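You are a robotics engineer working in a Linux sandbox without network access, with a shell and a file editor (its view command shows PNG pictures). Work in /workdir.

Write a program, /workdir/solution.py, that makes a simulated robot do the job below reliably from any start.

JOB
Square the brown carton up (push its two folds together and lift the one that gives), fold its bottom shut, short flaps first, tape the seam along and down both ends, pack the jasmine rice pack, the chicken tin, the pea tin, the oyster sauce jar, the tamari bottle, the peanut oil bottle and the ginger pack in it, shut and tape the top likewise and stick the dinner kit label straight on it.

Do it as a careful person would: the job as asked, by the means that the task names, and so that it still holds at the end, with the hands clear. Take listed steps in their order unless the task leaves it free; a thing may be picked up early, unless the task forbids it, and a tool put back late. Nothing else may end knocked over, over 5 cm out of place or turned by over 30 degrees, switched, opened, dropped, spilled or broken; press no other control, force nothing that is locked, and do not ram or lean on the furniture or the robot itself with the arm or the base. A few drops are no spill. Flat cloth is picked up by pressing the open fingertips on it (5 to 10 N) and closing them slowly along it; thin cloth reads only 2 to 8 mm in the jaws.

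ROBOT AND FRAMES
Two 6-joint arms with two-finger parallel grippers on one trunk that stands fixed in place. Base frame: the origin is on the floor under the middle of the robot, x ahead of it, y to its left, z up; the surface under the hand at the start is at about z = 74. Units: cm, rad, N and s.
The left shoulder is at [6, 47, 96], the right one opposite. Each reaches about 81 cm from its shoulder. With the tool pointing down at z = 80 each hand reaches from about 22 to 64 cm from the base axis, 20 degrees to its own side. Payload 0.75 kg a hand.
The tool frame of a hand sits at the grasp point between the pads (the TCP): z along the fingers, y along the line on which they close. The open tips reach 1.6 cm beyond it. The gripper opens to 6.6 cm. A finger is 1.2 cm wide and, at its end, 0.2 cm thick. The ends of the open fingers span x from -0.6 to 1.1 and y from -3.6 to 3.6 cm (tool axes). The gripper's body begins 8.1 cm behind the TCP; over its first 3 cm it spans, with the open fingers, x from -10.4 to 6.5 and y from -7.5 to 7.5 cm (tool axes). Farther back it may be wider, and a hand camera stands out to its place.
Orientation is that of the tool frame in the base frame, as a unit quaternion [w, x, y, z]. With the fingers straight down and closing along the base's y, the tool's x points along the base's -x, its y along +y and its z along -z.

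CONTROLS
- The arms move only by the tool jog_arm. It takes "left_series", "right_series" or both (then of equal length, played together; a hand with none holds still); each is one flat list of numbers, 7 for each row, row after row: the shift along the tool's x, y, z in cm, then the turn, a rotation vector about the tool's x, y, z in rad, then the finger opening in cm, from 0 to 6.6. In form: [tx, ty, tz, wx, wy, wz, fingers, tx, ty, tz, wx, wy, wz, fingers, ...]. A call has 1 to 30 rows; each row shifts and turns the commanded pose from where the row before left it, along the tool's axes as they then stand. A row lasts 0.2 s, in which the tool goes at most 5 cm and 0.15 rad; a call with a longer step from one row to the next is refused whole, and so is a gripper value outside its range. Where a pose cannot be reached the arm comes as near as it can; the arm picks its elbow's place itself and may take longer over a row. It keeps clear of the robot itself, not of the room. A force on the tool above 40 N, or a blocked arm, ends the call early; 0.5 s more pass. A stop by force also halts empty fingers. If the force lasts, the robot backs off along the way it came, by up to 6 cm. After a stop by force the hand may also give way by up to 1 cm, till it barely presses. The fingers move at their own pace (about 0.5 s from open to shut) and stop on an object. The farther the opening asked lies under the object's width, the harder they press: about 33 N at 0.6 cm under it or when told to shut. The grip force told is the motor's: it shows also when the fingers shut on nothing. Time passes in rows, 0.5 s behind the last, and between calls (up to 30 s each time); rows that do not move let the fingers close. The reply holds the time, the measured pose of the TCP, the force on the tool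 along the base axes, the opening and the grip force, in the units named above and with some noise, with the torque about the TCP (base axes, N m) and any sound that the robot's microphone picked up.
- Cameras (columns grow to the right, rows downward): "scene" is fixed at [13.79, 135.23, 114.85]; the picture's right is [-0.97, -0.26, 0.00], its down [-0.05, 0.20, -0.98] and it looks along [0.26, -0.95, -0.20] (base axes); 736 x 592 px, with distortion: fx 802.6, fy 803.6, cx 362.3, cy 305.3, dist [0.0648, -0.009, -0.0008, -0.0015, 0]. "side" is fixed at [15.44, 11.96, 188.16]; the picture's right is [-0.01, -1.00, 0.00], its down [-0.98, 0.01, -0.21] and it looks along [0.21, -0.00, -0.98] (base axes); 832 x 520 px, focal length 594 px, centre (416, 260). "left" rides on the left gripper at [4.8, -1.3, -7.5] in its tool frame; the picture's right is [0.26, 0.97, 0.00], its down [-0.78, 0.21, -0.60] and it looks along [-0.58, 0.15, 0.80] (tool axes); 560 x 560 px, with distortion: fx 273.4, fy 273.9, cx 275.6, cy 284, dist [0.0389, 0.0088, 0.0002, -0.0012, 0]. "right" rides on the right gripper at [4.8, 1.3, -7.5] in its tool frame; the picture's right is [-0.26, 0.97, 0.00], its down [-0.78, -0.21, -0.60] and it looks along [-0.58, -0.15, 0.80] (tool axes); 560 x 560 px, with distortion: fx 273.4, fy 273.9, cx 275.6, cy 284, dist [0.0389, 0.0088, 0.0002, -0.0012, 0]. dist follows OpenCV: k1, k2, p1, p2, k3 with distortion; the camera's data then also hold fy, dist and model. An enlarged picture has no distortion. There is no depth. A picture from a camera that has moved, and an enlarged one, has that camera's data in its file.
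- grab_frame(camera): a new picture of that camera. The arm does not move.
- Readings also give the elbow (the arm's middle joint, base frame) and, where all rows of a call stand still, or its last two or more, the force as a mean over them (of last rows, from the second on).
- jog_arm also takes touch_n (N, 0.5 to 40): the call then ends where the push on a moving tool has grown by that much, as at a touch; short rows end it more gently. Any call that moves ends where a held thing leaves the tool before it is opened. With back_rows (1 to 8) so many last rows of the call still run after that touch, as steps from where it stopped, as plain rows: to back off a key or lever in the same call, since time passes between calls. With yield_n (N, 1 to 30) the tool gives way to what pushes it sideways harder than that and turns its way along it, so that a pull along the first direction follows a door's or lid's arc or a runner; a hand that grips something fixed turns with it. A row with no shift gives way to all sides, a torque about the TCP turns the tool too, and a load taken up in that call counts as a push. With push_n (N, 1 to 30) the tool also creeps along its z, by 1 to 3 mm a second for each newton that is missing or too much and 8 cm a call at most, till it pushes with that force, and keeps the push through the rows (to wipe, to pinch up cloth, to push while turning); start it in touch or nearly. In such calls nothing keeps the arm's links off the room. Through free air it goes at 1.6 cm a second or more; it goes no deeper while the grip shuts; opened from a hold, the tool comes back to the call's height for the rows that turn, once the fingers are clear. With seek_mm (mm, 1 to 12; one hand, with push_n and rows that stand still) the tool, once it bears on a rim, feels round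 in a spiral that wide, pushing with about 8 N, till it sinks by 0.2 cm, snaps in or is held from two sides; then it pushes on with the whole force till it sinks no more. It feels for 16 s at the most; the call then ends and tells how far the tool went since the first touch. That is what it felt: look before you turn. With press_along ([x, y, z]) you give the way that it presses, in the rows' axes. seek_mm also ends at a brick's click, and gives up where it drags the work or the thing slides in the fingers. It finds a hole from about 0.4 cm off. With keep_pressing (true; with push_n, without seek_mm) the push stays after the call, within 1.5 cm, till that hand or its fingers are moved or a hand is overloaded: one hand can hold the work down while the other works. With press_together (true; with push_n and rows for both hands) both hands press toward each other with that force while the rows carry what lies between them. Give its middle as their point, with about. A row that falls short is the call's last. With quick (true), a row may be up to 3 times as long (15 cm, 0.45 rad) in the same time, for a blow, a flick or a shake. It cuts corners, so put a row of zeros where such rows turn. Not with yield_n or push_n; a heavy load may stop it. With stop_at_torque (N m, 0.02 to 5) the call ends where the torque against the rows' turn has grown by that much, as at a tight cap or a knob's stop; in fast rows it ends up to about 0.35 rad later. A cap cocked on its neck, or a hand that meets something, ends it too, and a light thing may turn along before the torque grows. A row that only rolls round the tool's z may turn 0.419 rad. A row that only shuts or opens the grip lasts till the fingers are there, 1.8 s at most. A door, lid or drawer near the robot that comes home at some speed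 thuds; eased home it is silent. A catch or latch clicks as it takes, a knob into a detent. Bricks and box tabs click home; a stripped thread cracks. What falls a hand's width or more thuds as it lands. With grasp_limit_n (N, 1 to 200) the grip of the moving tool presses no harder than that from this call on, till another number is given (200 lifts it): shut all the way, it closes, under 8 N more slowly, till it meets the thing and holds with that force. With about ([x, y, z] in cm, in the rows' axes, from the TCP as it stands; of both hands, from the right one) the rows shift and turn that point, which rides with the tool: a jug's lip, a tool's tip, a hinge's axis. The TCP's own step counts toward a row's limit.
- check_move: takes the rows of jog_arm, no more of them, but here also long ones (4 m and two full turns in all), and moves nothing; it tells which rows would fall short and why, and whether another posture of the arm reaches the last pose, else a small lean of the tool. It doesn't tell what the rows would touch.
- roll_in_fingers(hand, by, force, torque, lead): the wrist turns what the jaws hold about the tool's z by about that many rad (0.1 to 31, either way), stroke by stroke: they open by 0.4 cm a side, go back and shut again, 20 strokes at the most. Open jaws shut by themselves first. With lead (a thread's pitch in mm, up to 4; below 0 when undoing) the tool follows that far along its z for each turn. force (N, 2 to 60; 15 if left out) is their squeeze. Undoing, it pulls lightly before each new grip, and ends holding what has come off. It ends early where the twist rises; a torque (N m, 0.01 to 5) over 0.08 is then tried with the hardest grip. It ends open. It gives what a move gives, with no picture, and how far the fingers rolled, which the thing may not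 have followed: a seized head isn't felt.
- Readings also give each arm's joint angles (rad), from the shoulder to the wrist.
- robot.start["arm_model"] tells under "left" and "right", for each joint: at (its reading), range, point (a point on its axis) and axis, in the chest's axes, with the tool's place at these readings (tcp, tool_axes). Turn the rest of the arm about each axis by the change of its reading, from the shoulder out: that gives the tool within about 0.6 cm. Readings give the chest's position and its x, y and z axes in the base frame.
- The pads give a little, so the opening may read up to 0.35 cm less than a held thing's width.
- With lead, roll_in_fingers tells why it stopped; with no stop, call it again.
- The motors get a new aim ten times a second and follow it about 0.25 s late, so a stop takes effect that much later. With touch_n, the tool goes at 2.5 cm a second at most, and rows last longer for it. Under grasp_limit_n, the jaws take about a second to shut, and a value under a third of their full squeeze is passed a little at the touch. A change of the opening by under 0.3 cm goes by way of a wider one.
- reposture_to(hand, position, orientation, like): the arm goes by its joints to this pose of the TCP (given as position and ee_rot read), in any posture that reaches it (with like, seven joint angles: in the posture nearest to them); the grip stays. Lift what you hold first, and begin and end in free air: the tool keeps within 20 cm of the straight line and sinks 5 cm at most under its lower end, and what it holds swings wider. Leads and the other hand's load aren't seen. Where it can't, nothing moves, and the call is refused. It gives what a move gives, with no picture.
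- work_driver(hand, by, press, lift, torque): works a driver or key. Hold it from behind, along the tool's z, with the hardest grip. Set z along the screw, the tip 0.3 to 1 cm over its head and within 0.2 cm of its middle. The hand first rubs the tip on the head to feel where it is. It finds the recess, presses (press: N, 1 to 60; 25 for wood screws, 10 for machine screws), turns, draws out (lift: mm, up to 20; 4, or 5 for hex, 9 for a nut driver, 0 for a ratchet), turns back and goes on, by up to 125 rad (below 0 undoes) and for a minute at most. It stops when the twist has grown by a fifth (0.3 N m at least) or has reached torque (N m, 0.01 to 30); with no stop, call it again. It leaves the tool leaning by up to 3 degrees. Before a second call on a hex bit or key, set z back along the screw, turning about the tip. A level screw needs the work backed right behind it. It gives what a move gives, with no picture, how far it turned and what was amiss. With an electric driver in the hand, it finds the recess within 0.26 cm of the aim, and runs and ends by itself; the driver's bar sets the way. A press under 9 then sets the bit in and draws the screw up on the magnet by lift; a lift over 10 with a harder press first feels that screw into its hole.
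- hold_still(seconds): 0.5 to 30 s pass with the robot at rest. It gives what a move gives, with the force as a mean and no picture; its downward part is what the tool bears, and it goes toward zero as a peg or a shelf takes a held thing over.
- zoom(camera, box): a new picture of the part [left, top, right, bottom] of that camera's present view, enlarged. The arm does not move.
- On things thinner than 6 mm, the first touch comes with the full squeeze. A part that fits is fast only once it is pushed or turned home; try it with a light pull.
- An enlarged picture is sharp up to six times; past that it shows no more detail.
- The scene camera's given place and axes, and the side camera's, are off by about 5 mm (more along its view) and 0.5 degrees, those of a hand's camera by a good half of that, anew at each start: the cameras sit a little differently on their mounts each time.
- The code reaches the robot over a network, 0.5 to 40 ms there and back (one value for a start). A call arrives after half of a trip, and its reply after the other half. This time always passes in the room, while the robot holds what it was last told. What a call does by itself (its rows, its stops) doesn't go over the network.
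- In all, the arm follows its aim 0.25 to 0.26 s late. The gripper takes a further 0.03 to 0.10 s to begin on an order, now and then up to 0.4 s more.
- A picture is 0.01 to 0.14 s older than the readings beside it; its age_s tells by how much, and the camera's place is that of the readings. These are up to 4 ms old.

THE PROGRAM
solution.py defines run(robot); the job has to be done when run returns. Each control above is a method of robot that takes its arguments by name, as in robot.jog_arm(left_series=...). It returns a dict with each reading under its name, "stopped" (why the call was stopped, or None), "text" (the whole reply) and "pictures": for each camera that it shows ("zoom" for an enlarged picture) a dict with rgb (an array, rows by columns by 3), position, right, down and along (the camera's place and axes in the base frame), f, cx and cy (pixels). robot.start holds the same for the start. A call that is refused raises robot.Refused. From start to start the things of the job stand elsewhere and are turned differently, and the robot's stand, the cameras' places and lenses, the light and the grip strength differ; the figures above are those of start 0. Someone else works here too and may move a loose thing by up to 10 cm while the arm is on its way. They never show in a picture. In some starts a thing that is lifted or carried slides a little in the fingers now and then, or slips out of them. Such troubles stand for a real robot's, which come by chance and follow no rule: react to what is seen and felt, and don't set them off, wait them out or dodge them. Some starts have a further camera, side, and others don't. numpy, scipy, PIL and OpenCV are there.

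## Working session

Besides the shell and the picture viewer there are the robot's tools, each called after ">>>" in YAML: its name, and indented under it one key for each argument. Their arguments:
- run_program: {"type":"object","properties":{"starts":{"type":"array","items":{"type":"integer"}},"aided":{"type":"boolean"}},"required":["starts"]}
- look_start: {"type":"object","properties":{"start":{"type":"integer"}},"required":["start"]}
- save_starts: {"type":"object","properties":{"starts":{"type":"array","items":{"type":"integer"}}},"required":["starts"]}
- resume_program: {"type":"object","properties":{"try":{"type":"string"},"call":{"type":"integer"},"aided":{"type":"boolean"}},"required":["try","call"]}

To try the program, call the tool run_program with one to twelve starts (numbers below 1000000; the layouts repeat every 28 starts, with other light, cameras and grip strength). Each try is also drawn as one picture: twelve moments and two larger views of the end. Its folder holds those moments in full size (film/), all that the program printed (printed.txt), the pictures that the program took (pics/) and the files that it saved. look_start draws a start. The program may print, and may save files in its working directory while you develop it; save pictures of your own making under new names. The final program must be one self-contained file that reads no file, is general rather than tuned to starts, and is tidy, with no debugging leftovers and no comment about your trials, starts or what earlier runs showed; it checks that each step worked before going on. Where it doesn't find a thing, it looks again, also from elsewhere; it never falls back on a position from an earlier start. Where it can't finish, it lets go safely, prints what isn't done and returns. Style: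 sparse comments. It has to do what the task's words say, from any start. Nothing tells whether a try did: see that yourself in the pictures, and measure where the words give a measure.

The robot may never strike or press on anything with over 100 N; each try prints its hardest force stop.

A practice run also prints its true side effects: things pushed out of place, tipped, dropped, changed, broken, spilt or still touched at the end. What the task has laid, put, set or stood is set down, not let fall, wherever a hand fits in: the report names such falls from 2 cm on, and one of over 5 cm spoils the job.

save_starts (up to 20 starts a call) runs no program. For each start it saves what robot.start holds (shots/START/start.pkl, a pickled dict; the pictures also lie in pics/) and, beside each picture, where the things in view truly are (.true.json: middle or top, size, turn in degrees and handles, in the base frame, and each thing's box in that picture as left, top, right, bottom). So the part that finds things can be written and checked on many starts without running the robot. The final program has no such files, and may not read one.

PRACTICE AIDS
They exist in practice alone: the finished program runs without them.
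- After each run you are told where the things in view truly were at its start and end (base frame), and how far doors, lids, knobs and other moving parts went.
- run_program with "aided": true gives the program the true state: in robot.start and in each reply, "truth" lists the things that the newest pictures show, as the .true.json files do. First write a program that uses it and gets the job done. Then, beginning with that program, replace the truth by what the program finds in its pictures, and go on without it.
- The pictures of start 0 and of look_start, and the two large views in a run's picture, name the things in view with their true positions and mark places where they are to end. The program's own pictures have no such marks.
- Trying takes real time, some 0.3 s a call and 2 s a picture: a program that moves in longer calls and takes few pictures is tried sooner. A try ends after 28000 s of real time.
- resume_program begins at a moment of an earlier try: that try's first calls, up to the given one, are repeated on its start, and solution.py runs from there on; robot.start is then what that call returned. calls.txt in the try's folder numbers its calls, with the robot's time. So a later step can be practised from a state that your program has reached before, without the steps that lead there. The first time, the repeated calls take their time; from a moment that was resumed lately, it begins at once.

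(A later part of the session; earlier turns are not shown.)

View /tmp/a.jpg

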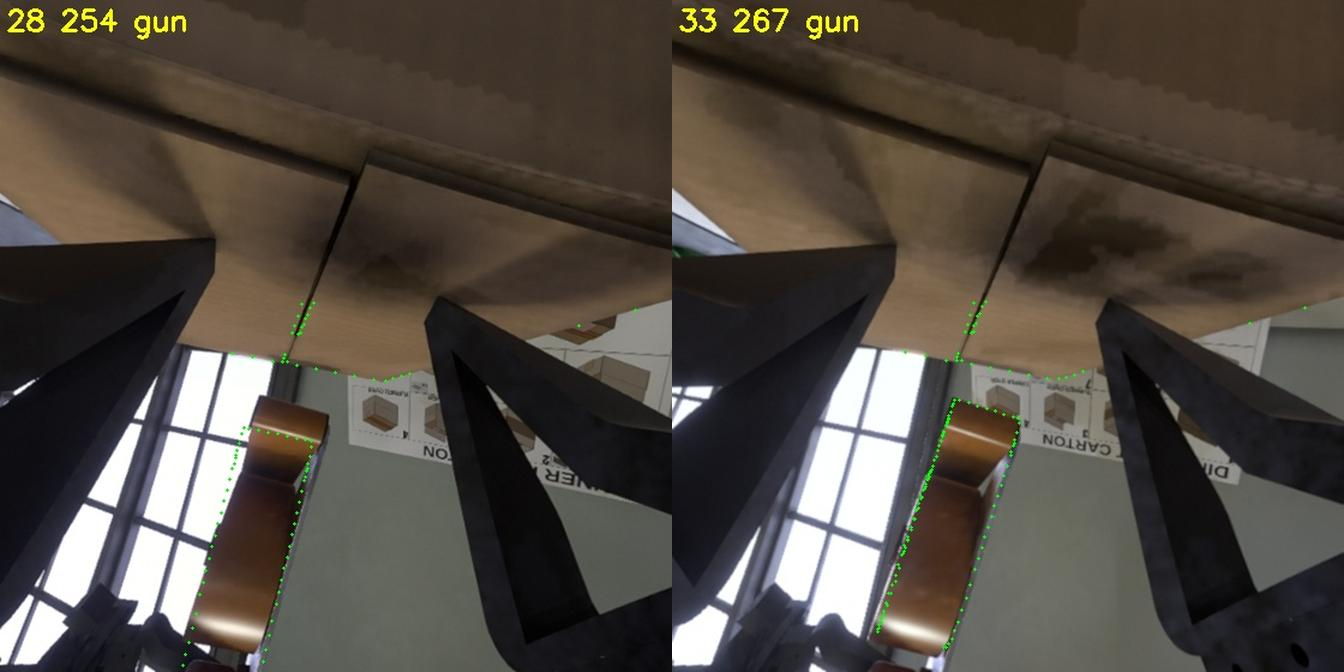

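```bash
cd /workdir && cp -r src src_078 && wc -l src/*.py && cat src/h_tape.py
```

```text
  179 src/a_kin.py
  219 src/b_shapes.py
  291 src/c_motion.py
  241 src/d_vision.py
  199 src/e_cell.py
  149 src/f_groceries.py
  367 src/g_carton.py
  238 src/h_tape.py
   71 src/i_run.py
 1954 total
# ---- Tape and label ----

GUN_GRASP = pose((-3.3, -1.7, 2.7), aim(-Z, X))
ROLLER = shift(14.1, -5, 2.9)
PRESSES = ((6, 0), (7.5, 0.6), (8, -0.7))


def approach(cell, arm, thing, way):
    """Brings a hand to the head of a way that depends on a thing's frame, and sees that the thing is still there."""
    for _ in tries(4, f'the {thing.name} does not stay in its place'):
        arm.grip = OPEN
        arm.reach(*way(thing.frame))
        if cell.sight(thing, arm) < 2:
            arm.reach(*way(thing.frame))
            return way(thing.frame)


def gun_way(frame):
    """The way down to the gun's handle, and up by way of the gun's edge, where its weight cannot twist it."""
    edge = frame @ shift(14.1, -6.25, 0.3)
    yaw = min(0, bearing(edge[:3, 3] - SHOULDER['right']) - bearing(frame[:3, 0]) - 25)
    way = [frame @ shift(x, -z / 6, z) @ GUN_GRASP @ turn(X, 11 + z / 2) for x, z in ((3, 20), (-1.2, 5), (-1.2, 0), (0, 0))]
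    way += [edge @ shift(0, 0, 30 * max(0, t - 0.75)) @ turn(Z, yaw * t * t) @ turn(X, 90 * t) @ shift(0, 1.25, 0)
            @ turn(Z, -40 * t * t) @ shift(-14.1, 5, -0.3) @ GUN_GRASP for t in np.linspace(0.125, 1, 8)]
    return way + [shift(0, 0, 17) @ way[-1]]


def gauge_gun(cell, slips=(0,)):
    """Measures where the roller is over the seam, as the left hand sees it."""
    def scene(v):
        return cell.carton.parts() + tape_shape(arm.at @ nudge(v[:6]) @ arm.hold)

    arm, picture = cell.right, cell.picture(cell.left)
    picture.hiding, place = [], picture.place
    fits = [fit([picture], scene, slid * np.eye(12)[0], (0.7, 0.7, 0.7, 3, 5, 4, 0.5, 0.5, 0.5, 2, 2, 2), (24, 12, 6, 3, 1.5),
                lambda _, v: place @ nudge(v[6:])) for slid in slips]
    values, support, _ = max(fits, key=lambda result: result[1])
    arm.hold = nudge(values[:6] * (support > 0.25)) @ arm.hold
    arm.point, arm.width = (arm.hold @ ROLLER)[:3, 3], arm.gap


def take_gun(cell):
    arm, gun = cell.right, cell.gun
    for _ in tries(3, 'the fingers miss the tape gun'):
        way = approach(cell, arm, gun, gun_way)
        cell.gun_rest = gun.frame if cell.gun_rest is None or apart(cell.gun_rest, gun.frame)[0] > 4 else cell.gun_rest
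        arm.grip = 4.5
        arm.move(*way[1:3], speed=12)
        arm.correct()
        arm.grip = 3.2
        arm.move(way[3], speed=3)
        if arm.clasp(2.2):
            break
        arm.fingers(4.5)
        arm.move(*way[2::-1], speed=8)
    gun.frame = arm.goal @ inv(GUN_GRASP)
    arm.carry(gun, 2)
    arm.move(*way[4:-1], speed=8)
    arm.weight = 3.2
    arm.move(way[-1])


def return_gun(cell):
    arm = cell.right
    way = gun_way(cell.gun_rest)[::-1]
    arm.reach(*way)
    arm.move(way[1])
    arm.weight = 2
    arm.move(*way[2:-4], speed=8)
    arm.carry()
    cell.gun.frame = cell.gun_rest
    arm.grip = 4.5
    arm.move(way[-3], speed=2)
    arm.move(*way[-2:])


def run_gun(cell, mending):
    """Rolls the tape up the far wall, along the seam and down the near wall, while the left hand steadies the carton."""
    def roller(x, z, angle, aside=0):
        return top @ pose((x, aside - np.interp(x, (7, 12), (0.1, 0.4)), z), np.column_stack([-Z, X, -Y])) @ turn(Z, angle) @ inv(right.hold @ ROLLER)

    def free(angle):
        T = roller(14, -3.5, angle)
        leaflet = Part(shift(cell.front + 44, cell.edge, TABLE) @ turn(Y, 28), (0, -72, 0), (20, 0, 40))
        parts = hand_parts(T, right.gap) + gun_shape(T @ right.hold)
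        return stretch('right', T) < 50 and clearance(parts, cell.feeder.parts() + FURNITURE + [leaflet]) > 1

    def near(x, z, aside=0):
        return x, z, next((a for a in range(72, 54, -2) if roller(x, z, a)[2, 3] > 93.5), 54), aside

    def swing(*steps, speed=8):
        right.move(*[roller(*step) for step in steps], speed=speed)
        right.correct()

    def roll(push, *steps):
        """Rolls under a push, with the hand turned on as far as the gun pries it open; returns how often the tape was heard."""
        push, shares = top[:3, :3] @ push, [] if right.push.any() else [0.4, 0.75]
        for share, step in [(share, steps[0]) for share in shares] + [(1, step) for step in steps]:
            T, pried = roller(*step), np.interp(right.gap - right.width, (0.02, 0.06, 0.2, 0.6), (0, 4, 8.5, 20))
            right.move(T @ turn(Z, pried * np.sign(right.moment(T, push) @ T[:3, 2])), speed=4, push=share * push)
            right.correct(0.6)
        return cell.heard.split('snap')[-1].count('rip')

    left, right = cell.arms
    top = cell.carton.top
    take_gun(cell)
    swing((9, 4, 0), speed=15)
    gauge_gun(cell, (-3, -1.5, 0, 1.5, 3))
    far = next(filter(free, range(-62, -32, 3)), -32)
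    for force, aside in PRESSES:
        swing((9, 4, 0))
        gauge_gun(cell)
        swing((14.5, 3.5, far), (14.5, -2.8, far, aside))
        cell.heard = ''
        stuck = roll(-force * X, *[(12.4, z, far, aside) for z in (-3.2, -2.3, -1.4, -0.4)]) > 1
        swing((14.5, 0, far), (14.5, 3.5, far), speed=5)
        if stuck:
            break
    swing((9.5, 4, 0))
    gauge_gun(cell)
    swing((10, 2.4, 4))
    cell.heard = ''
    require(roll(-7.5 * Z, *[(x, 1.3, 4) for x in (10, 7, 3, -1)]) > 1 or mending, 'the tape does not stick')
    left.move(shift(0, 0, 3) @ left.goal, shift(-1, 14, 6) @ left.goal)
    steady = top @ tip((4, 5.5, 0.4), lean(45, 0.5 * X - Y), Y - 0.5 * X)
    roll(-7.5 * Z, (-5, 1.3, 6))
    left.reach(shift(2, 5, 3) @ steady, steady)
    left.move(shift(0, 0, 3) @ steady, steady, speed=7)
    left.move(steady, push=-10 * Z)
    roll(-7.5 * Z, (-8, 1.3, 6), (-10, 1.3, 6))
    swing((-10.5, 3, 6), (-14.5, 2.5, 25), speed=5)
    for force, aside in PRESSES:
        swing(near(-14.5, -1.2, aside))
        cell.heard = ''
        if roll(force * X, *[near(-12.4, z, aside) for z in (-1.2, -2.3, -3.4, -4.5)]):
            break
    swing((-14, -4.5, 50), (-16, -4.5, 30), (-17, -4.5, 15), (-18, 5, 15), speed=6)
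    return_gun(cell)
    left.move(shift(0, 0, 3) @ left.goal, shift(0, 10, 6) @ left.goal)
    left.park()


def tape_shares(cell):
    """How much of the seam and of each end shows tape, which is deeper in colour than the card or else glares."""
    cell.measure(cell.right, 2, 1)
    top, shares = cell.carton.top, []
    strips = [[(x, 0, 0.3) for x in range(-10, 11)]] + [[(11.4 * s, 0, -z) for z in np.arange(0.8, 5, 0.5)] for s in (1, -1)]
    for strip, arm, facing in zip(strips, (cell.right, cell.right, cell.left), (Z, top[:3, 0], -top[:3, 0])):
        lines = apply(top, [np.array(strip) + y * Y for y in (-1.2, 1.2, -4.5, 4.5)])
        picture = cell.look(arm, np.vstack(lines), (24, 32), facing=facing)
        pixels = picture.project(lines)
        _, depth, light = np.moveaxis(picture.hsv(picture.pick(cv2.blur(picture.rgb, (3, 3)), pixels)), -1, 0)
        covered = (depth[:2].max(0) > depth[2:].mean(0) + 0.07) | (light[:2].max(0) > 1.12 * light[2:].max(0))
        seen = picture.pick(picture.clear, pixels).all(0)
        shares.append(covered[seen].sum() / max(1, seen.sum()))
    return shares


def tape(cell):
    for mending in range(3):
        if mending:
            cell.right.park()
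            straddle_seam(cell)
            cell.measure(cell.right, 3, 1)
        run_gun(cell, mending)
        seam, *ends = tape_shares(cell)
        if seam > 0.8 and min(ends) > 0.6:
            return
    require(seam > 0.6, 'the seam is not taped')
    print('Not done: the tape does not reach well down both ends.')


PEELING = ((-9.7, 16.5), (-8, 11), (-7.5, 7.5), (-2.6, 7.4), (-2.6, 9.9), (-3.1, 9.4), (-3.4, 9), (-5, 12.5), (-11, 21.5), (-12, 26.5))
LAYING = ((-5, 15), (-2, 8.5), (-1.7, 6.5), (-3.2, 4), (-3.8, 1.5), (-3.9, 0.6), (-3.6, 1), (-8, 1), (-11, 5))


def label_way(frame, steps, tilt, skew, side):
    return [frame @ tip((x, 0, z), lean(tilt, X) + skew * Y, side * Y) for x, z in steps]


def peel_label(cell, middle):
    """Takes the label off its feeder by the free end; returns the way to lay it round a middle."""
    def freedom(grip):
        ways = label_way(feeder.frame, PEELING, 50, *grip), label_way(middle, LAYING, 55, *grip)
        bends = [q[4] for way in ways for T in way for q in postures(arm.side, T)[:1]]
        return min(0.17, *bends, *[arm.entry(way)[0] for way in ways])

    def on_feeder():
        return fit([cell.picture(arm)], lambda v: feeder_shape(feeder.frame @ spot(*v))[:2], [0] * 4, (1, 1, 0.7, 5), (12, 5, 2, 1.2))

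    arm, feeder = cell.right, cell.feeder
    grip = max(itertools.product((0, 0.25), (-1, 1)), key=freedom)
    for _ in tries(3, 'the label does not come off its feeder'):
        way = approach(cell, arm, feeder, lambda frame: label_way(frame, PEELING, 50, *grip))
        arm.move(way[1])
        way = label_way(feeder.frame @ spot(*on_feeder()[0]), PEELING, 50, *grip)
        for T, gap in zip(way[2:], (4.4, 4.4, 4.4, 2, 0)):
            arm.grip = gap
            arm.move(T, speed=4)
            arm.correct(0.6)
        arm.move(*way[7:9], speed=5)
        if on_feeder()[1] < 0.5:
            arm.move(way[9])
            return label_way(middle, LAYING, 55, *grip)


def label(cell):
    def pressing(x, z):
        return middle @ tip((x, 0, z), lean(40, 0.3 * X - Y), -X)

    def press(x):
        left.move(pressing(x, 2), pressing(x, 0.5), speed=8)
        left.move(pressing(x, 0), speed=2, push=-6 * Z)

    left, right = cell.arms
    middle = cell.carton.top @ shift(0, -4, 0.1)
    left.park()
    way = peel_label(cell, middle)
    right.reach(*way)
    right.move(way[1])
    right.correct()
    right.move(*way[2:5], speed=4)
    left.grip = 0
    left.reach(shift(0, 4, 0) @ pressing(3, 7), pressing(3, 0))
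    press(3)
    right.move(way[5], speed=3)
    right.grip = 1.2
    right.move(way[6], speed=2)
    right.move(*way[7:], speed=3)
    right.park()
    left.move(pressing(3, 2), speed=6)
    for x in (0, -2.5, -5, 5):
        press(x)
        left.move(pressing(x, 2), speed=6)
    picture = cell.look(left, apply(middle, [(x, y, 0) for x in (-7, 7) for y in (-5, 5)]), (24, 30))
    frame, support = max((refine([picture], label_shape, middle @ shift(x, 0, 0), (24, 12, 5, 2)) for x in (-3, 0, 3)), key=lambda r: r[1])
    left.park()
    require(support > 0.3 and apart(frame, middle)[1] < 0.17, 'the label does not lie straight on the carton')
```

```bash
cd /workdir && cat src/d_vision.py && cat src/b_shapes.py
```

```text
# ---- Pictures ----

MOUNT = {'left': pose((4.8, -1.3, -7.5), aim(vec(-0.577, 0.153, 0.802), vec(0.257, 0.966, 0))),
         'right': pose((4.8, 1.3, -7.5), aim(vec(-0.577, -0.153, 0.802), vec(-0.257, 0.966, 0)))}

# Ranges of hue, saturation and brightness, the last relative to the table's.
ANY = (-360, 360)
COLOURS = {'brown': ((22, 39), (0.25, 0.62), (0.25, 2.5)), 'amber': ((22, 34), (0.48, 1), (0.3, 2.5)),
           'yellow': ((36, 48), (0.45, 1), (0.3, 2.5)), 'rust': ((8, 18), (0.42, 1), (0.3, 2.5)),
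           'red': ((-14, 7), (0.35, 1), (0.3, 2.5)), 'green': ((90, 150), (0.25, 1), (0.2, 2.5)),
           'blue': ((205, 232), (0.38, 1), (0.3, 2.5)), 'purple': ((260, 305), (0.25, 1), (0.25, 2.5)),
           'black': (ANY, (0, 0.35), (0.01, 0.38)), 'sauce': (ANY, (0, 0.7), (0.01, 0.42)),
           'metal': (ANY, (0, 0.22), (0.35, 9)), 'white': (ANY, (0, 0.18), (0.7, 9))}


def nudge(six):
    return pose(six[:3], rot(np.radians(six[3:])))


def match(hsv, colour):
    """How well each pixel fits a colour, from 0 to 1."""
    (h0, h1), (s0, s1), (v0, v1) = COLOURS[colour]
    h, s, v = np.moveaxis(hsv, -1, 0)
    hue = ((h1 - h0) / 2 - np.abs(wrap(h - (h0 + h1) / 2, 360))) / 4
    light = np.minimum(np.log((v + 1e-3) / v0), np.log(v1 / (v + 1e-3))) / 0.4
    return np.clip(1 + np.minimum(np.minimum(hue, light), np.minimum(s - s0, s1 - s) / 0.1), 0, 1)


class Picture:
    def __init__(self, data, arm, hiding=()):
        self.rgb = np.ascontiguousarray(data['rgb'])
        self.focal, self.centre = vec(data['f'], data.get('fy') or data['f']), vec(data['cx'], data['cy'])
        self.dist = np.zeros(5) if data.get('dist') is None else vec(*data['dist'])
        self.arm, self.reading, self.hiding = arm, arm.reading, list(hiding)
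        self.place = self.placed(arm.errors)
        self.clear = self.beside_fingers(arm.gap)
        pixels = self.rgb[::6, ::6][self.clear[::6, ::6] > 0].astype(np.float32) + 1
        plain = pixels[pixels.min(1) / pixels.max(1) >= min(0.78, np.quantile(pixels.min(1) / pixels.max(1), 0.9))]
        order = np.argsort(plain.sum(1))
        self.white = plain[order[len(order) // 2:len(order) * 9 // 10]].mean(0)

    def placed(self, errors):
        return chain(self.arm.side, self.reading + self.arm.offset(self.reading, errors))[0] @ MOUNT[self.arm.side] @ nudge(errors[12:])

    def beside_fingers(self, gap):
        clear = np.zeros(self.rgb.shape[:2], np.uint8)
        clear[2:-2, 2:-2] = 1
        finger = [(x, gap / 2 + y, z) for xs, thick, z in (((-0.5, 1), 0.3, 1.7), ((-2.2, 2.2), 2.5, -3.9), ((-2.8, 2.8), 2.5, -7))
                  for x in xs for y in (0, thick)]
        for s in (-1, 1):
            outline = self.project(np.array(finger) * (1, s, 1), MOUNT[self.arm.side])
            cv2.fillConvexPoly(clear, cv2.convexHull(outline.astype(np.int32)), 0)
            cv2.polylines(clear, [cv2.convexHull(outline.astype(np.int32))], True, 0, int(self.focal[0] / 12))
        return clear

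    def project(self, points, place=None):
        c = apply(inv(self.place if place is None else place), points)
        depth = np.maximum(c[..., 2], 1e-3)
        x, y = np.clip(c[..., 0] / depth, -9, 9), np.clip(c[..., 1] / depth, -9, 9)
        k1, k2, p1, p2, _ = self.dist
        r = np.minimum(x * x + y * y, 2.5)
        gain = 1 + k1 * r + k2 * r * r
        bent = [x * gain + 2 * p1 * x * y + p2 * (r + 2 * x * x), y * gain + p1 * (r + 2 * y * y) + 2 * p2 * x * y]
        return np.stack(bent, -1) * self.focal + self.centre

    def rays(self, pixels):
        K = np.array([[self.focal[0], 0, self.centre[0]], [0, self.focal[1], self.centre[1]], [0, 0, 1]])
        flat = cv2.undistortPoints(np.array(pixels, float).reshape(-1, 1, 2), K, self.dist)[:, 0]
        return unit(np.column_stack([flat, np.ones(len(flat))]) @ self.place[:3, :3].T)

    def pick(self, image, pixels):
        u, v = np.moveaxis(np.clip(np.rint(pixels).astype(int), 0, np.array(image.shape[1::-1]) - 1), -1, 0)
        return image[v, u]

    def hsv(self, colours):
        colours = np.asarray(colours, np.float32) / self.white
        return cv2.cvtColor(colours.reshape(-1, 1, 3), cv2.COLOR_RGB2HSV).reshape(colours.shape)

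    def shows(self, colour):
        return match(self.hsv(cv2.blur(self.rgb, (2, 2))[::2, ::2]), colour)

    def sees(self, points, parts=()):
        """Which points lie in the picture with nothing in front of them."""
        eye = self.place[:3, 3]
        depth = cast(self.hiding + list(parts), eye, unit(points - eye))[1]
        return (self.pick(self.clear, self.project(points)) > 0) & (depth > norm(points - eye) - 0.2)


class Outline:
    """The visible edges of some parts in a picture, and how edge-like the picture is across each."""

    def __init__(self, picture, parts, reach):
        self.picture = picture
        eye = picture.place[:3, 3]
        edges = [part.edges(eye, 1.5 if part.colour == 'brown' else 0.7) for part in parts]
        self.owner = np.concatenate([np.full(len(points), k) for k, (points, _) in enumerate(edges)])
        self.local, ahead = (np.vstack(a) for a in zip(*edges))
        points = self.points(parts)
        pixels = picture.project(points)
        along = unit(picture.project(self.points(parts, 0.01 * ahead)) - pixels)
        normal = along[:, ::-1] * (1, -1)
        behind = [cast(parts, eye, picture.rays(pixels + s * normal)) for s in (-2.5, 2.5)]
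        flip = behind[0][1] > behind[1][1]
        normal[flip] *= -1
        colours = np.array([part.colour for part in parts] + [''])
        inner, outer = (colours[np.where(flip, behind[1 - k][0], behind[k][0])] for k in (0, 1))
        crease = (inner == outer) & (np.abs(behind[0][1] - behind[1][1]) < 2)
        keep = picture.sees(points + 0.15 * unit(eye - points), parts) & (inner != '') & ~crease
        self.owner, self.local, self.pixels, self.normal = self.owner[keep], self.local[keep], pixels[keep], normal[keep]
        self.steps = np.arange(-reach - 3, reach + 3.1, 0.5)
        self.peaks = self.edginess(along[keep], inner[keep], (inner != outer)[keep]) if keep.any() else np.zeros((0, len(self.steps)))

    def points(self, parts, offset=0):
        frames, halves = np.array([p.frame for p in parts])[self.owner], np.array([p.half for p in parts])[self.owner]
        return np.einsum('nij,nj->ni', frames[:, :3, :3], (self.local + offset) * halves) + frames[:, :3, 3]

    def moved(self, parts, place=None):
        return ((self.picture.project(self.points(parts), place) - self.pixels) * self.normal).sum(1)

    def edginess(self, along, inner, distinct):
        picture = self.picture
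        grid = self.pixels[:, None] + self.steps[:, None] * self.normal[:, None]
        rgb = np.mean([cv2.remap(picture.rgb, (grid + t * along[:, None]).astype(np.float32), None, cv2.INTER_LINEAR)
                       for t in (-1.5, 0, 1.5)], 0)
        rgb = cv2.GaussianBlur(rgb, (7, 1), 1.4)
        before, after = np.roll(rgb, 5, 1), np.roll(rgb, -5, 1)
        slope = (np.roll(rgb, -2, 1) - np.roll(rgb, 2, 1)) / picture.white
        strength = norm(slope - 0.6 * slope.mean(-1, keepdims=True))
        peaks = (strength > np.roll(strength, 1, 1)) & (strength >= np.roll(strength, -1, 1))
        peaks = peaks * np.tanh(strength / (0.01 + 0.04 * ((before + after) / picture.white).mean(-1))) ** 2
        for colour in set(inner):
            rows = inner == colour
            peaks[rows] *= match(picture.hsv(before[rows]), colour)
            peaks[rows] *= 1 - 0.7 * distinct[rows, None] * match(picture.hsv(after[rows]), colour)
        peaks[:, :5] = peaks[:, -5:] = 0
        return peaks * picture.pick(picture.clear, grid)


def fit(pictures, build, guess, spread, blurs=(8, 3, 1.2), placing=None):
    """Adjusts the values that build a shape until its edges lie on those in the pictures.

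    Returns the values, the share of edge points that found an edge, and how many there were.
    """
    guess, spread = vec(*guess), vec(*spread)
    scaled = np.zeros(len(guess))
    for blur, finer in zip(blurs, blurs[1:] + blurs[-1:]):
        values = guess + scaled * spread
        if placing:
            for picture in pictures:
                picture.place = placing(picture, values)
        outlines = [Outline(picture, build(values), round(2.5 * blur)) for picture in pictures]
        peaks, steps = np.vstack([o.peaks for o in outlines]), outlines[0].steps
        slopes = []
        for other in values + 0.01 * np.diag(spread):
            parts = build(other)
            slopes.append(np.concatenate([o.moved(parts, placing and placing(o.picture, other)) for o in outlines]))
        J, change = 100 * np.array(slopes).T, np.zeros(len(guess))
        for width in np.geomspace(blur, finer, 10):
            pull = peaks * np.exp(-0.5 * ((steps - (J @ change)[:, None]) / width) ** 2)
            total = pull.sum(1)
            weighted = J.T * total / (total + 0.3) / (2 * width) ** 2
            change = np.linalg.solve(weighted @ J + np.eye(len(guess)), weighted @ (pull @ steps / (total + 1e-9)) - scaled)
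        scaled += change
    return guess + scaled * spread, np.minimum(2 * total, 1).sum() / (len(total) + 5), len(total)


def likeness(pictures, parts, frames, count=150):
    """For each frame, how far the parts' colours fill their outline there and not its surroundings."""
    rng = np.random.default_rng(0)
    share = np.array([np.sort(part.half + 0.5)[1:].prod() for part in parts])
    chosen = [parts[k] for k in rng.choice(len(parts), count, p=share / share.sum())]
    cloud = np.array([apply(part.frame, rng.uniform(-1, 1, 3) * (1.2 * part.half + 0.8)) for part in chosen])
    frames = np.array(frames)
    points = (cloud @ frames[:, :3, :3].swapaxes(1, 2) + frames[:, None, :3, 3]).reshape(-1, 3)
    colours = np.array([part.colour for part in parts] + [''])
    sums = np.zeros((4, len(points)))
    for picture in pictures:
        pixels = picture.project(points)
        seen = np.flatnonzero(picture.pick(picture.clear, pixels))
        if len(seen):
            eyes = np.einsum('fi,fij->fj', picture.place[:3, 3] - frames[:, :3, 3], frames[:, :3, :3])[seen // count]
            expected = colours[cast(parts, eyes, unit(cloud[seen % count] - eyes))[0]]
            hsv = picture.hsv(picture.pick(picture.rgb, pixels[seen]))
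            fits = {colour: match(hsv, colour) for colour in set(colours) - {'', 'metal', 'white'}}
            sums[:, seen] += [sum(fits[c] * (expected == c) for c in fits), sum(expected == c for c in fits),
                              np.max(list(fits.values()), 0) * (expected == ''), expected == '']
    good, inside, stray, outside = sums.reshape(4, -1, count).sum(2)
    return good / (inside + count / 10) - (stray + count / 30) / (outside + count / 10) * 0.7


def table_grid(step):
    return np.array([(x, y, TABLE) for x in np.arange(18, 84, step) for y in np.arange(-66, 66, step)])


def colour_map(pictures, points, colours, width=1):
    """The share of pixels in any of the colours around each point, as a mean over the pictures."""
    total, count = 0, 0.2
    for picture in pictures:
        pixels = picture.project(points)
        seen = picture.pick(picture.clear, pixels)
        size = max(1, round(width * picture.focal[0] / 80))
        image = cv2.blur(np.max([picture.shows(colour) for colour in colours], 0), (size, size))
        total, count = total + seen * picture.pick(image, pixels / 2), count + seen
    return total / count


def best_views(pictures, point, count=5):
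    """The nearest pictures that show a point and what lies around it."""
    around = point + 3 * np.vstack([np.eye(3), -np.eye(3)])
    rated = [(p.sees(around).mean() ** 2 / norm(p.place[:3, 3] - point), p) for p in pictures]
    return [p for _, p in sorted(rated, key=lambda r: -r[0])[:count]]


def refine(pictures, shape, frame, blurs=(6, 2.5, 1.2)):
    """Fits a shape that lies on the table near a frame; returns its frame and how well it fits."""
    def moved(v):
        return spot(*frame[:3, 3] + (v[0], v[1], 0), v[2]) @ pose(0, frame[:3, :3])

    values, support, _ = fit(pictures, lambda v: shape(moved(v)), (0, 0, 0), (1.5, 1.5, 15), blurs)
    return moved(values), support


def search(pictures, shape, yaws, allowed=lambda points: True):
    """Looks for a shape all over the table; returns its best frame and how well it fits."""
    parts = shape(np.eye(4))
    main = max(parts, key=lambda part: part.half.prod())
    size = main.half[:2].min()
    grid = table_grid(max(1, size / 4))
    colours = {part.colour for part in parts} - {'metal', 'white', 'sauce'}
    hint = np.prod([colour_map(pictures, grid + Z * main.frame[2, 3], [c], 2.5 * size) + 0.05 for c in colours], 0) * allowed(grid)
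    cells = grid[np.argsort(-hint)[:min(300, 1200 // len(yaws))]]
    frames = [spot(*cell, yaw) @ pose(-main.frame[:3, 3] * (1, 1, 0)) for cell in cells for yaw in yaws]
    scores = likeness(pictures, parts, frames, 80)
    results = []
    while len(results) < 3:
        frame = frames[scores.argmax()]
        views = best_views(pictures, apply(frame, main.frame[:3, 3]))
        fitted, support = refine(views, shape, frame)
        results.append((fitted, support * likeness(views, parts, [fitted], 400)[0]))
        scores[[d < 3 and a < 0.4 for d, a in (apart(frame, other) for other in frames)]] = -9
    return max(results, key=lambda r: r[1])
# ---- Shapes ----

class Part:
    """A box between two corners in a frame, or the upright cylinder in that box."""

    def __init__(self, frame, low, high, colour=None, curved=False):
        low, high = vec(*low), vec(*high)
        self.frame = frame @ pose((low + high) / 2)
        self.half = np.abs(high - low) / 2
        self.colour, self.curved = colour, curved

    def moved(self, T):
        return Part(T @ self.frame, -self.half, self.half, self.colour, self.curved)

    def edges(self, eye, step):
        """Points along the edges and outlines, and their directions, scaled to the half sizes."""
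        def along(axis):
            count = int(round(2 * self.half[axis] / step))
            return np.outer((np.arange(count) + 0.5) / max(count, 1) * 2 - 1, np.eye(3)[axis])

        if self.curved:
            a = np.linspace(0, 360, int(max(10, 6 * self.half[0] / step)), endpoint=False)
            ring = np.column_stack([cos(a), sin(a), 0 * a])
            side = unit(np.cross(Z, apply(inv(self.frame), eye)))
            lines = [(ring + s * Z, np.cross(Z, ring)) for s in (-1, 1)] + [(along(2) + s * side, Z) for s in (-1, 1)]
        else:
            lines = [(along(k) + np.roll((0, s, t), k), np.eye(3)[k]) for k in range(3) for s in (-1, 1) for t in (-1, 1)]
        return np.vstack([p for p, _ in lines]), np.vstack([np.broadcast_to(d, p.shape) for p, d in lines])

    def depths(self, eye, rays):
        """How far along each ray it meets the part."""
        o, d = apply(inv(self.frame), eye) / self.half, rays @ self.frame[:3, :3] / self.half + 1e-9
        near, far = (-np.sign(d) - o) / d, (np.sign(d) - o) / d
        if self.curved:
            a, b, c = ((u * v)[..., :2].sum(-1) for u, v in ((d, d), (d, o), (o, o)))
            square = b * b - a * (c - 1)
            root = np.sign(square) * np.sqrt(np.abs(square))
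            near[:, 0], far[:, 0] = (-b - root) / a, (-b + root) / a
        near, far = near.max(1), far.min(1)
        return np.where((near < far) & (near > 0), near, np.inf)


def drum(frame, radius, bottom, top, colour):
    return Part(frame, (-radius, -radius, bottom), (radius, radius, top), colour, True)


def cast(parts, eye, rays):
    """The index of the part that each ray meets first (-1 for none), and how far along."""
    depths = np.array([np.full(len(rays), 1e6)] + [part.depths(eye, rays) for part in parts])
    return depths.argmin(0) - 1, depths.min(0)


def clearances(these, those):
    """Lower bounds of the distances from a set of parts to each of some others."""
    least = np.full(len(those), 6.0)
    if not these or not those:
        return least
    A, a = np.array([p.frame for p in these]), np.array([p.half for p in these])
    B, b = np.array([p.frame for p in those]), np.array([p.half for p in those])
    i, j = np.nonzero(norm(A[:, None, :3, 3] - B[:, :3, 3]) - norm(a)[:, None] - norm(b) < 6)
    if not len(i):
        return least
    u, v = A[i, :3, :3].swapaxes(1, 2), B[j, :3, :3].swapaxes(1, 2)
    between = (A[i, :3, 3] - B[j, :3, 3])[:, None]
    mixed = np.cross(u[:, :, None], v[:, None]).reshape(-1, 9, 3)
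    axes = unit(np.concatenate([u, v, mixed, between, between * (1, 1, 0)], 1) + 1e-6)
    gaps = np.abs((axes * between).sum(-1))
    for own, half, curved in ((u, a[i], [these[k].curved for k in i]), (v, b[j], [those[k].curved for k in j])):
        spans = np.abs(axes @ own.swapaxes(1, 2)) * half[:, None]
        gaps -= spans[..., 2] + np.where(np.array(curved)[:, None], norm(spans[..., :2]), spans[..., :2].sum(-1))
    np.minimum.at(least, j, gaps.max(1))
    return least


def clearance(these, those):
    return clearances(these, those).min(initial=6)


def hand_parts(T, gap):
    slices = ((-0.6, 1, 0.6, 1.6, 0), (-1.2, 1.5, 1.4, 0, -2), (-2, 2.1, 2.2, -2, -4), (-2.8, 2.8, 2.5, -4, -7.7))
    fingers = [Part(T, (back, s * gap / 2, top), (front, s * (gap / 2 + thick), bottom))
               for s in (-1, 1) for back, front, thick, top, bottom in slices]
    return fingers + [Part(T, (-3.6, -7.5, -7.7), (3, 7.5, -10.6)), Part(T, (3, -3.5, -7.6), (7.5, 3.5, -12)),
                      Part(T, (-10.9, -2.5, -10.6), (3.5, 2.5, -14.6)), drum(T, 4, -23, -10.6, None)]


def arm_parts(side, q, gap):
    T, points, axes = chain(side, q)
    links = [drum(pose(points[k], aim(points[k + 1] - points[k], axes[1])), 4, start, 33, None) for k, start in ((1, 16), (2, -4))]
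    return hand_parts(T, gap) + links


def block(low, high):
    return Part(np.eye(4), low, high)


FURNITURE = [block((-30, -70, 60), (18.7, 70, 84)), block((20, -120, 60), (120, 120, TABLE))]
FURNITURE += [drum(pose(SHOULDER[side]), 8, -14, 4, None) for side in SIDES]
OUTSKIRTS = [block((65, -120, TABLE), (120, 120, 110))] + [block((15, 58 * s, TABLE), (65, 120 * s, 88)) for s in (-1, 1)]
UNSEEN = block((20, -70, TABLE), (90, 70, 86))

FAR, LEFT, NEAR, RIGHT = range(4)
BOARD = 0.32


class Carton:
    """The frame lies in the middle of the walls, x along the long ones, z toward the upper flaps."""

    def __init__(self, frame, corner=90.0, upper=(0, 0, 0, 0), lower=0.0):
        self.frame, self.corner, self.upper, self.lower = frame, corner, vec(*upper), lower

    @staticmethod
    def lying(x, y, yaw, corner=2.0):
        middle = pose((0, -8 * cos(corner), BOARD + 8 * sin(corner)), np.column_stack([Y, -Z, -X]))
        return Carton(spot(x, y, TABLE, yaw) @ middle, corner)

    def become(self, other):
        vars(self).update(vars(other))

    @property
    def top(self):
        return self.frame @ shift(0, 0, 5.6)

    @property
    def yaw(self):
        return bearing(self.frame[:3, 0])

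    @property
    def bed(self):
        """The spot on the table under the lowest wall while the carton lies."""
        return spot(*self.wall(LEFT)[:2, 3], TABLE, self.yaw - 90)

    def wall(self, k):
        """The middle of a wall, x pointing out."""
        short = spot(11, 0, 0, self.corner - 90)
        long = spot(8 * cos(self.corner), 8 * sin(self.corner), 0, 90)
        return self.frame @ turn(Z, 180 * (k // 2)) @ (long if k % 2 else short) @ shift(BOARD / 2, 0, 0)

    def flap(self, k, angle, end=1):
        """The middle of a flap's crease, z along the flap when it is folded in by the angle."""
        return self.wall(k) @ turn(X, 90 - 90 * end) @ shift(0, 0, 5.6 if k % 2 else 5.25) @ turn(Y, -angle)

    def parts(self):
        parts, t = [], BOARD / 2
        for k in range(4):
            w, h = (11, 5.6) if k % 2 else (8, 5.25)
            parts.append(Part(self.wall(k), (-t, -w, -h), (t, w, h), 'brown'))
            for frame in (self.flap(k, self.upper[k]), self.flap(k, self.lower, -1)):
                parts.append(Part(frame, (-t, 0.3 - w, 0), (t, w - 0.3, 7.97), 'brown'))
        return parts

    def outline(self):
        points = np.array([part.frame[:3, 3] for part in self.parts()])
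        return points.mean(0) + 1.4 * (points - points.mean(0))


def pack_shape(length, width, height, colour):
    return lambda T: [Part(T, (-length / 2, -width / 2, 0), (length / 2, width / 2, height), colour)]


def round_shape(*bands):
    """Bands of (radius, top, colour) from the foot up."""
    bottoms = [0] + [top for _, top, _ in bands]
    return lambda T: [drum(T, radius, bottom, top, colour) for bottom, (radius, top, colour) in zip(bottoms, bands)]


def gun_shape(T):
    roll = T @ shift(4.15, 1.1, 0)
    return [drum(roll, 5.25, 0.5, 5.2, 'amber'), drum(roll, 3.6, 5.2, 5.3, 'red'),
            Part(T, (-15.35, -2.7, 1.6), (-2, -0.7, 4.2), 'red'), drum(T @ shift(14.1, -5, 0), 1.25, 0.3, 5.5, 'black')]


def tape_shape(T):
    """The tape on the gun, from the roll to the roller."""
    roller = T @ spot(14.1, -5, 0, -12)
    return [gun_shape(T)[0], drum(roller, 1.3, 0.5, 5.3, 'amber'), Part(roller, (-9, -1.3, 0.5), (0, 0, 5.3), 'amber')]


def label_shape(T):
    return [Part(T, (-5.7, -3.8, -0.02), (2.5, 3.8, 0.02), 'white'), Part(T, (2.5, -3.8, -0.02), (5.7, 3.8, 0.02), 'red')]


def feeder_shape(T):
    return label_shape(T @ shift(0, 0, 7.5)) + [Part(T, (-2.3, -5.9, 0), (8.6, 5.9, 7.2), 'black')]


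SHAPES = {
    'jasmine rice pack': pack_shape(5.6, 4, 8.8, 'rust'),
    'chicken tin': round_shape((2.7, 5.75, 'yellow'), (2.7, 6, 'metal')),
    'pea tin': round_shape((2.7, 7.15, 'green'), (2.7, 7.4, 'metal')),
    'oyster sauce jar': round_shape((2.3, 3.8, 'blue'), (2.1, 5.1, 'sauce'), (2, 6.6, 'blue')),
    'tamari bottle': round_shape((2, 4.9, 'red'), (1.9, 6, 'sauce'), (1, 7.4, 'sauce'), (1.1, 9, 'red')),
    'peanut oil bottle': round_shape((1.8, 4.3, 'black'), (1.7, 5.3, 'amber'), (1, 6.4, 'amber'), (1.1, 8, 'black')),
    'ginger pack': pack_shape(4.4, 3, 6, 'purple'),
    'tape gun': gun_shape,
    'label feeder': feeder_shape}


class Thing:
    """Something loose, with its frame under its foot."""

    def __init__(self, name):
        self.name, self.frame, self.lost = name, None, False
        parts = self.shape(np.eye(4))
        self.height, self.head = parts[-1].frame[2, 3] + parts[-1].half[2], 2 * parts[-1].half[:2]
        self.round, self.bite = all(part.curved for part in parts), 1.9 if len(parts) < 3 else 1.45
        self.yaws = [0] if self.round else range(0, 180, 30) if len(parts) == 1 else range(0, 360, 15)
        self.fallen_yaws = range(-110, 70 if len(parts) < 3 else 250, 20)
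        self.sides = [shift(self.height / 2, 0, parts[0].half[k]) @ turn(Y, -90) @ turn(Z, 90 * k) for k in range(2 - self.round)]

    @property
    def fallen(self):
        return self.frame is not None and self.frame[2, 2] < 0.5

    def shape(self, frame):
        return SHAPES[self.name](frame)

    def parts(self):
        return [] if self.frame is None else self.shape(self.frame)
```

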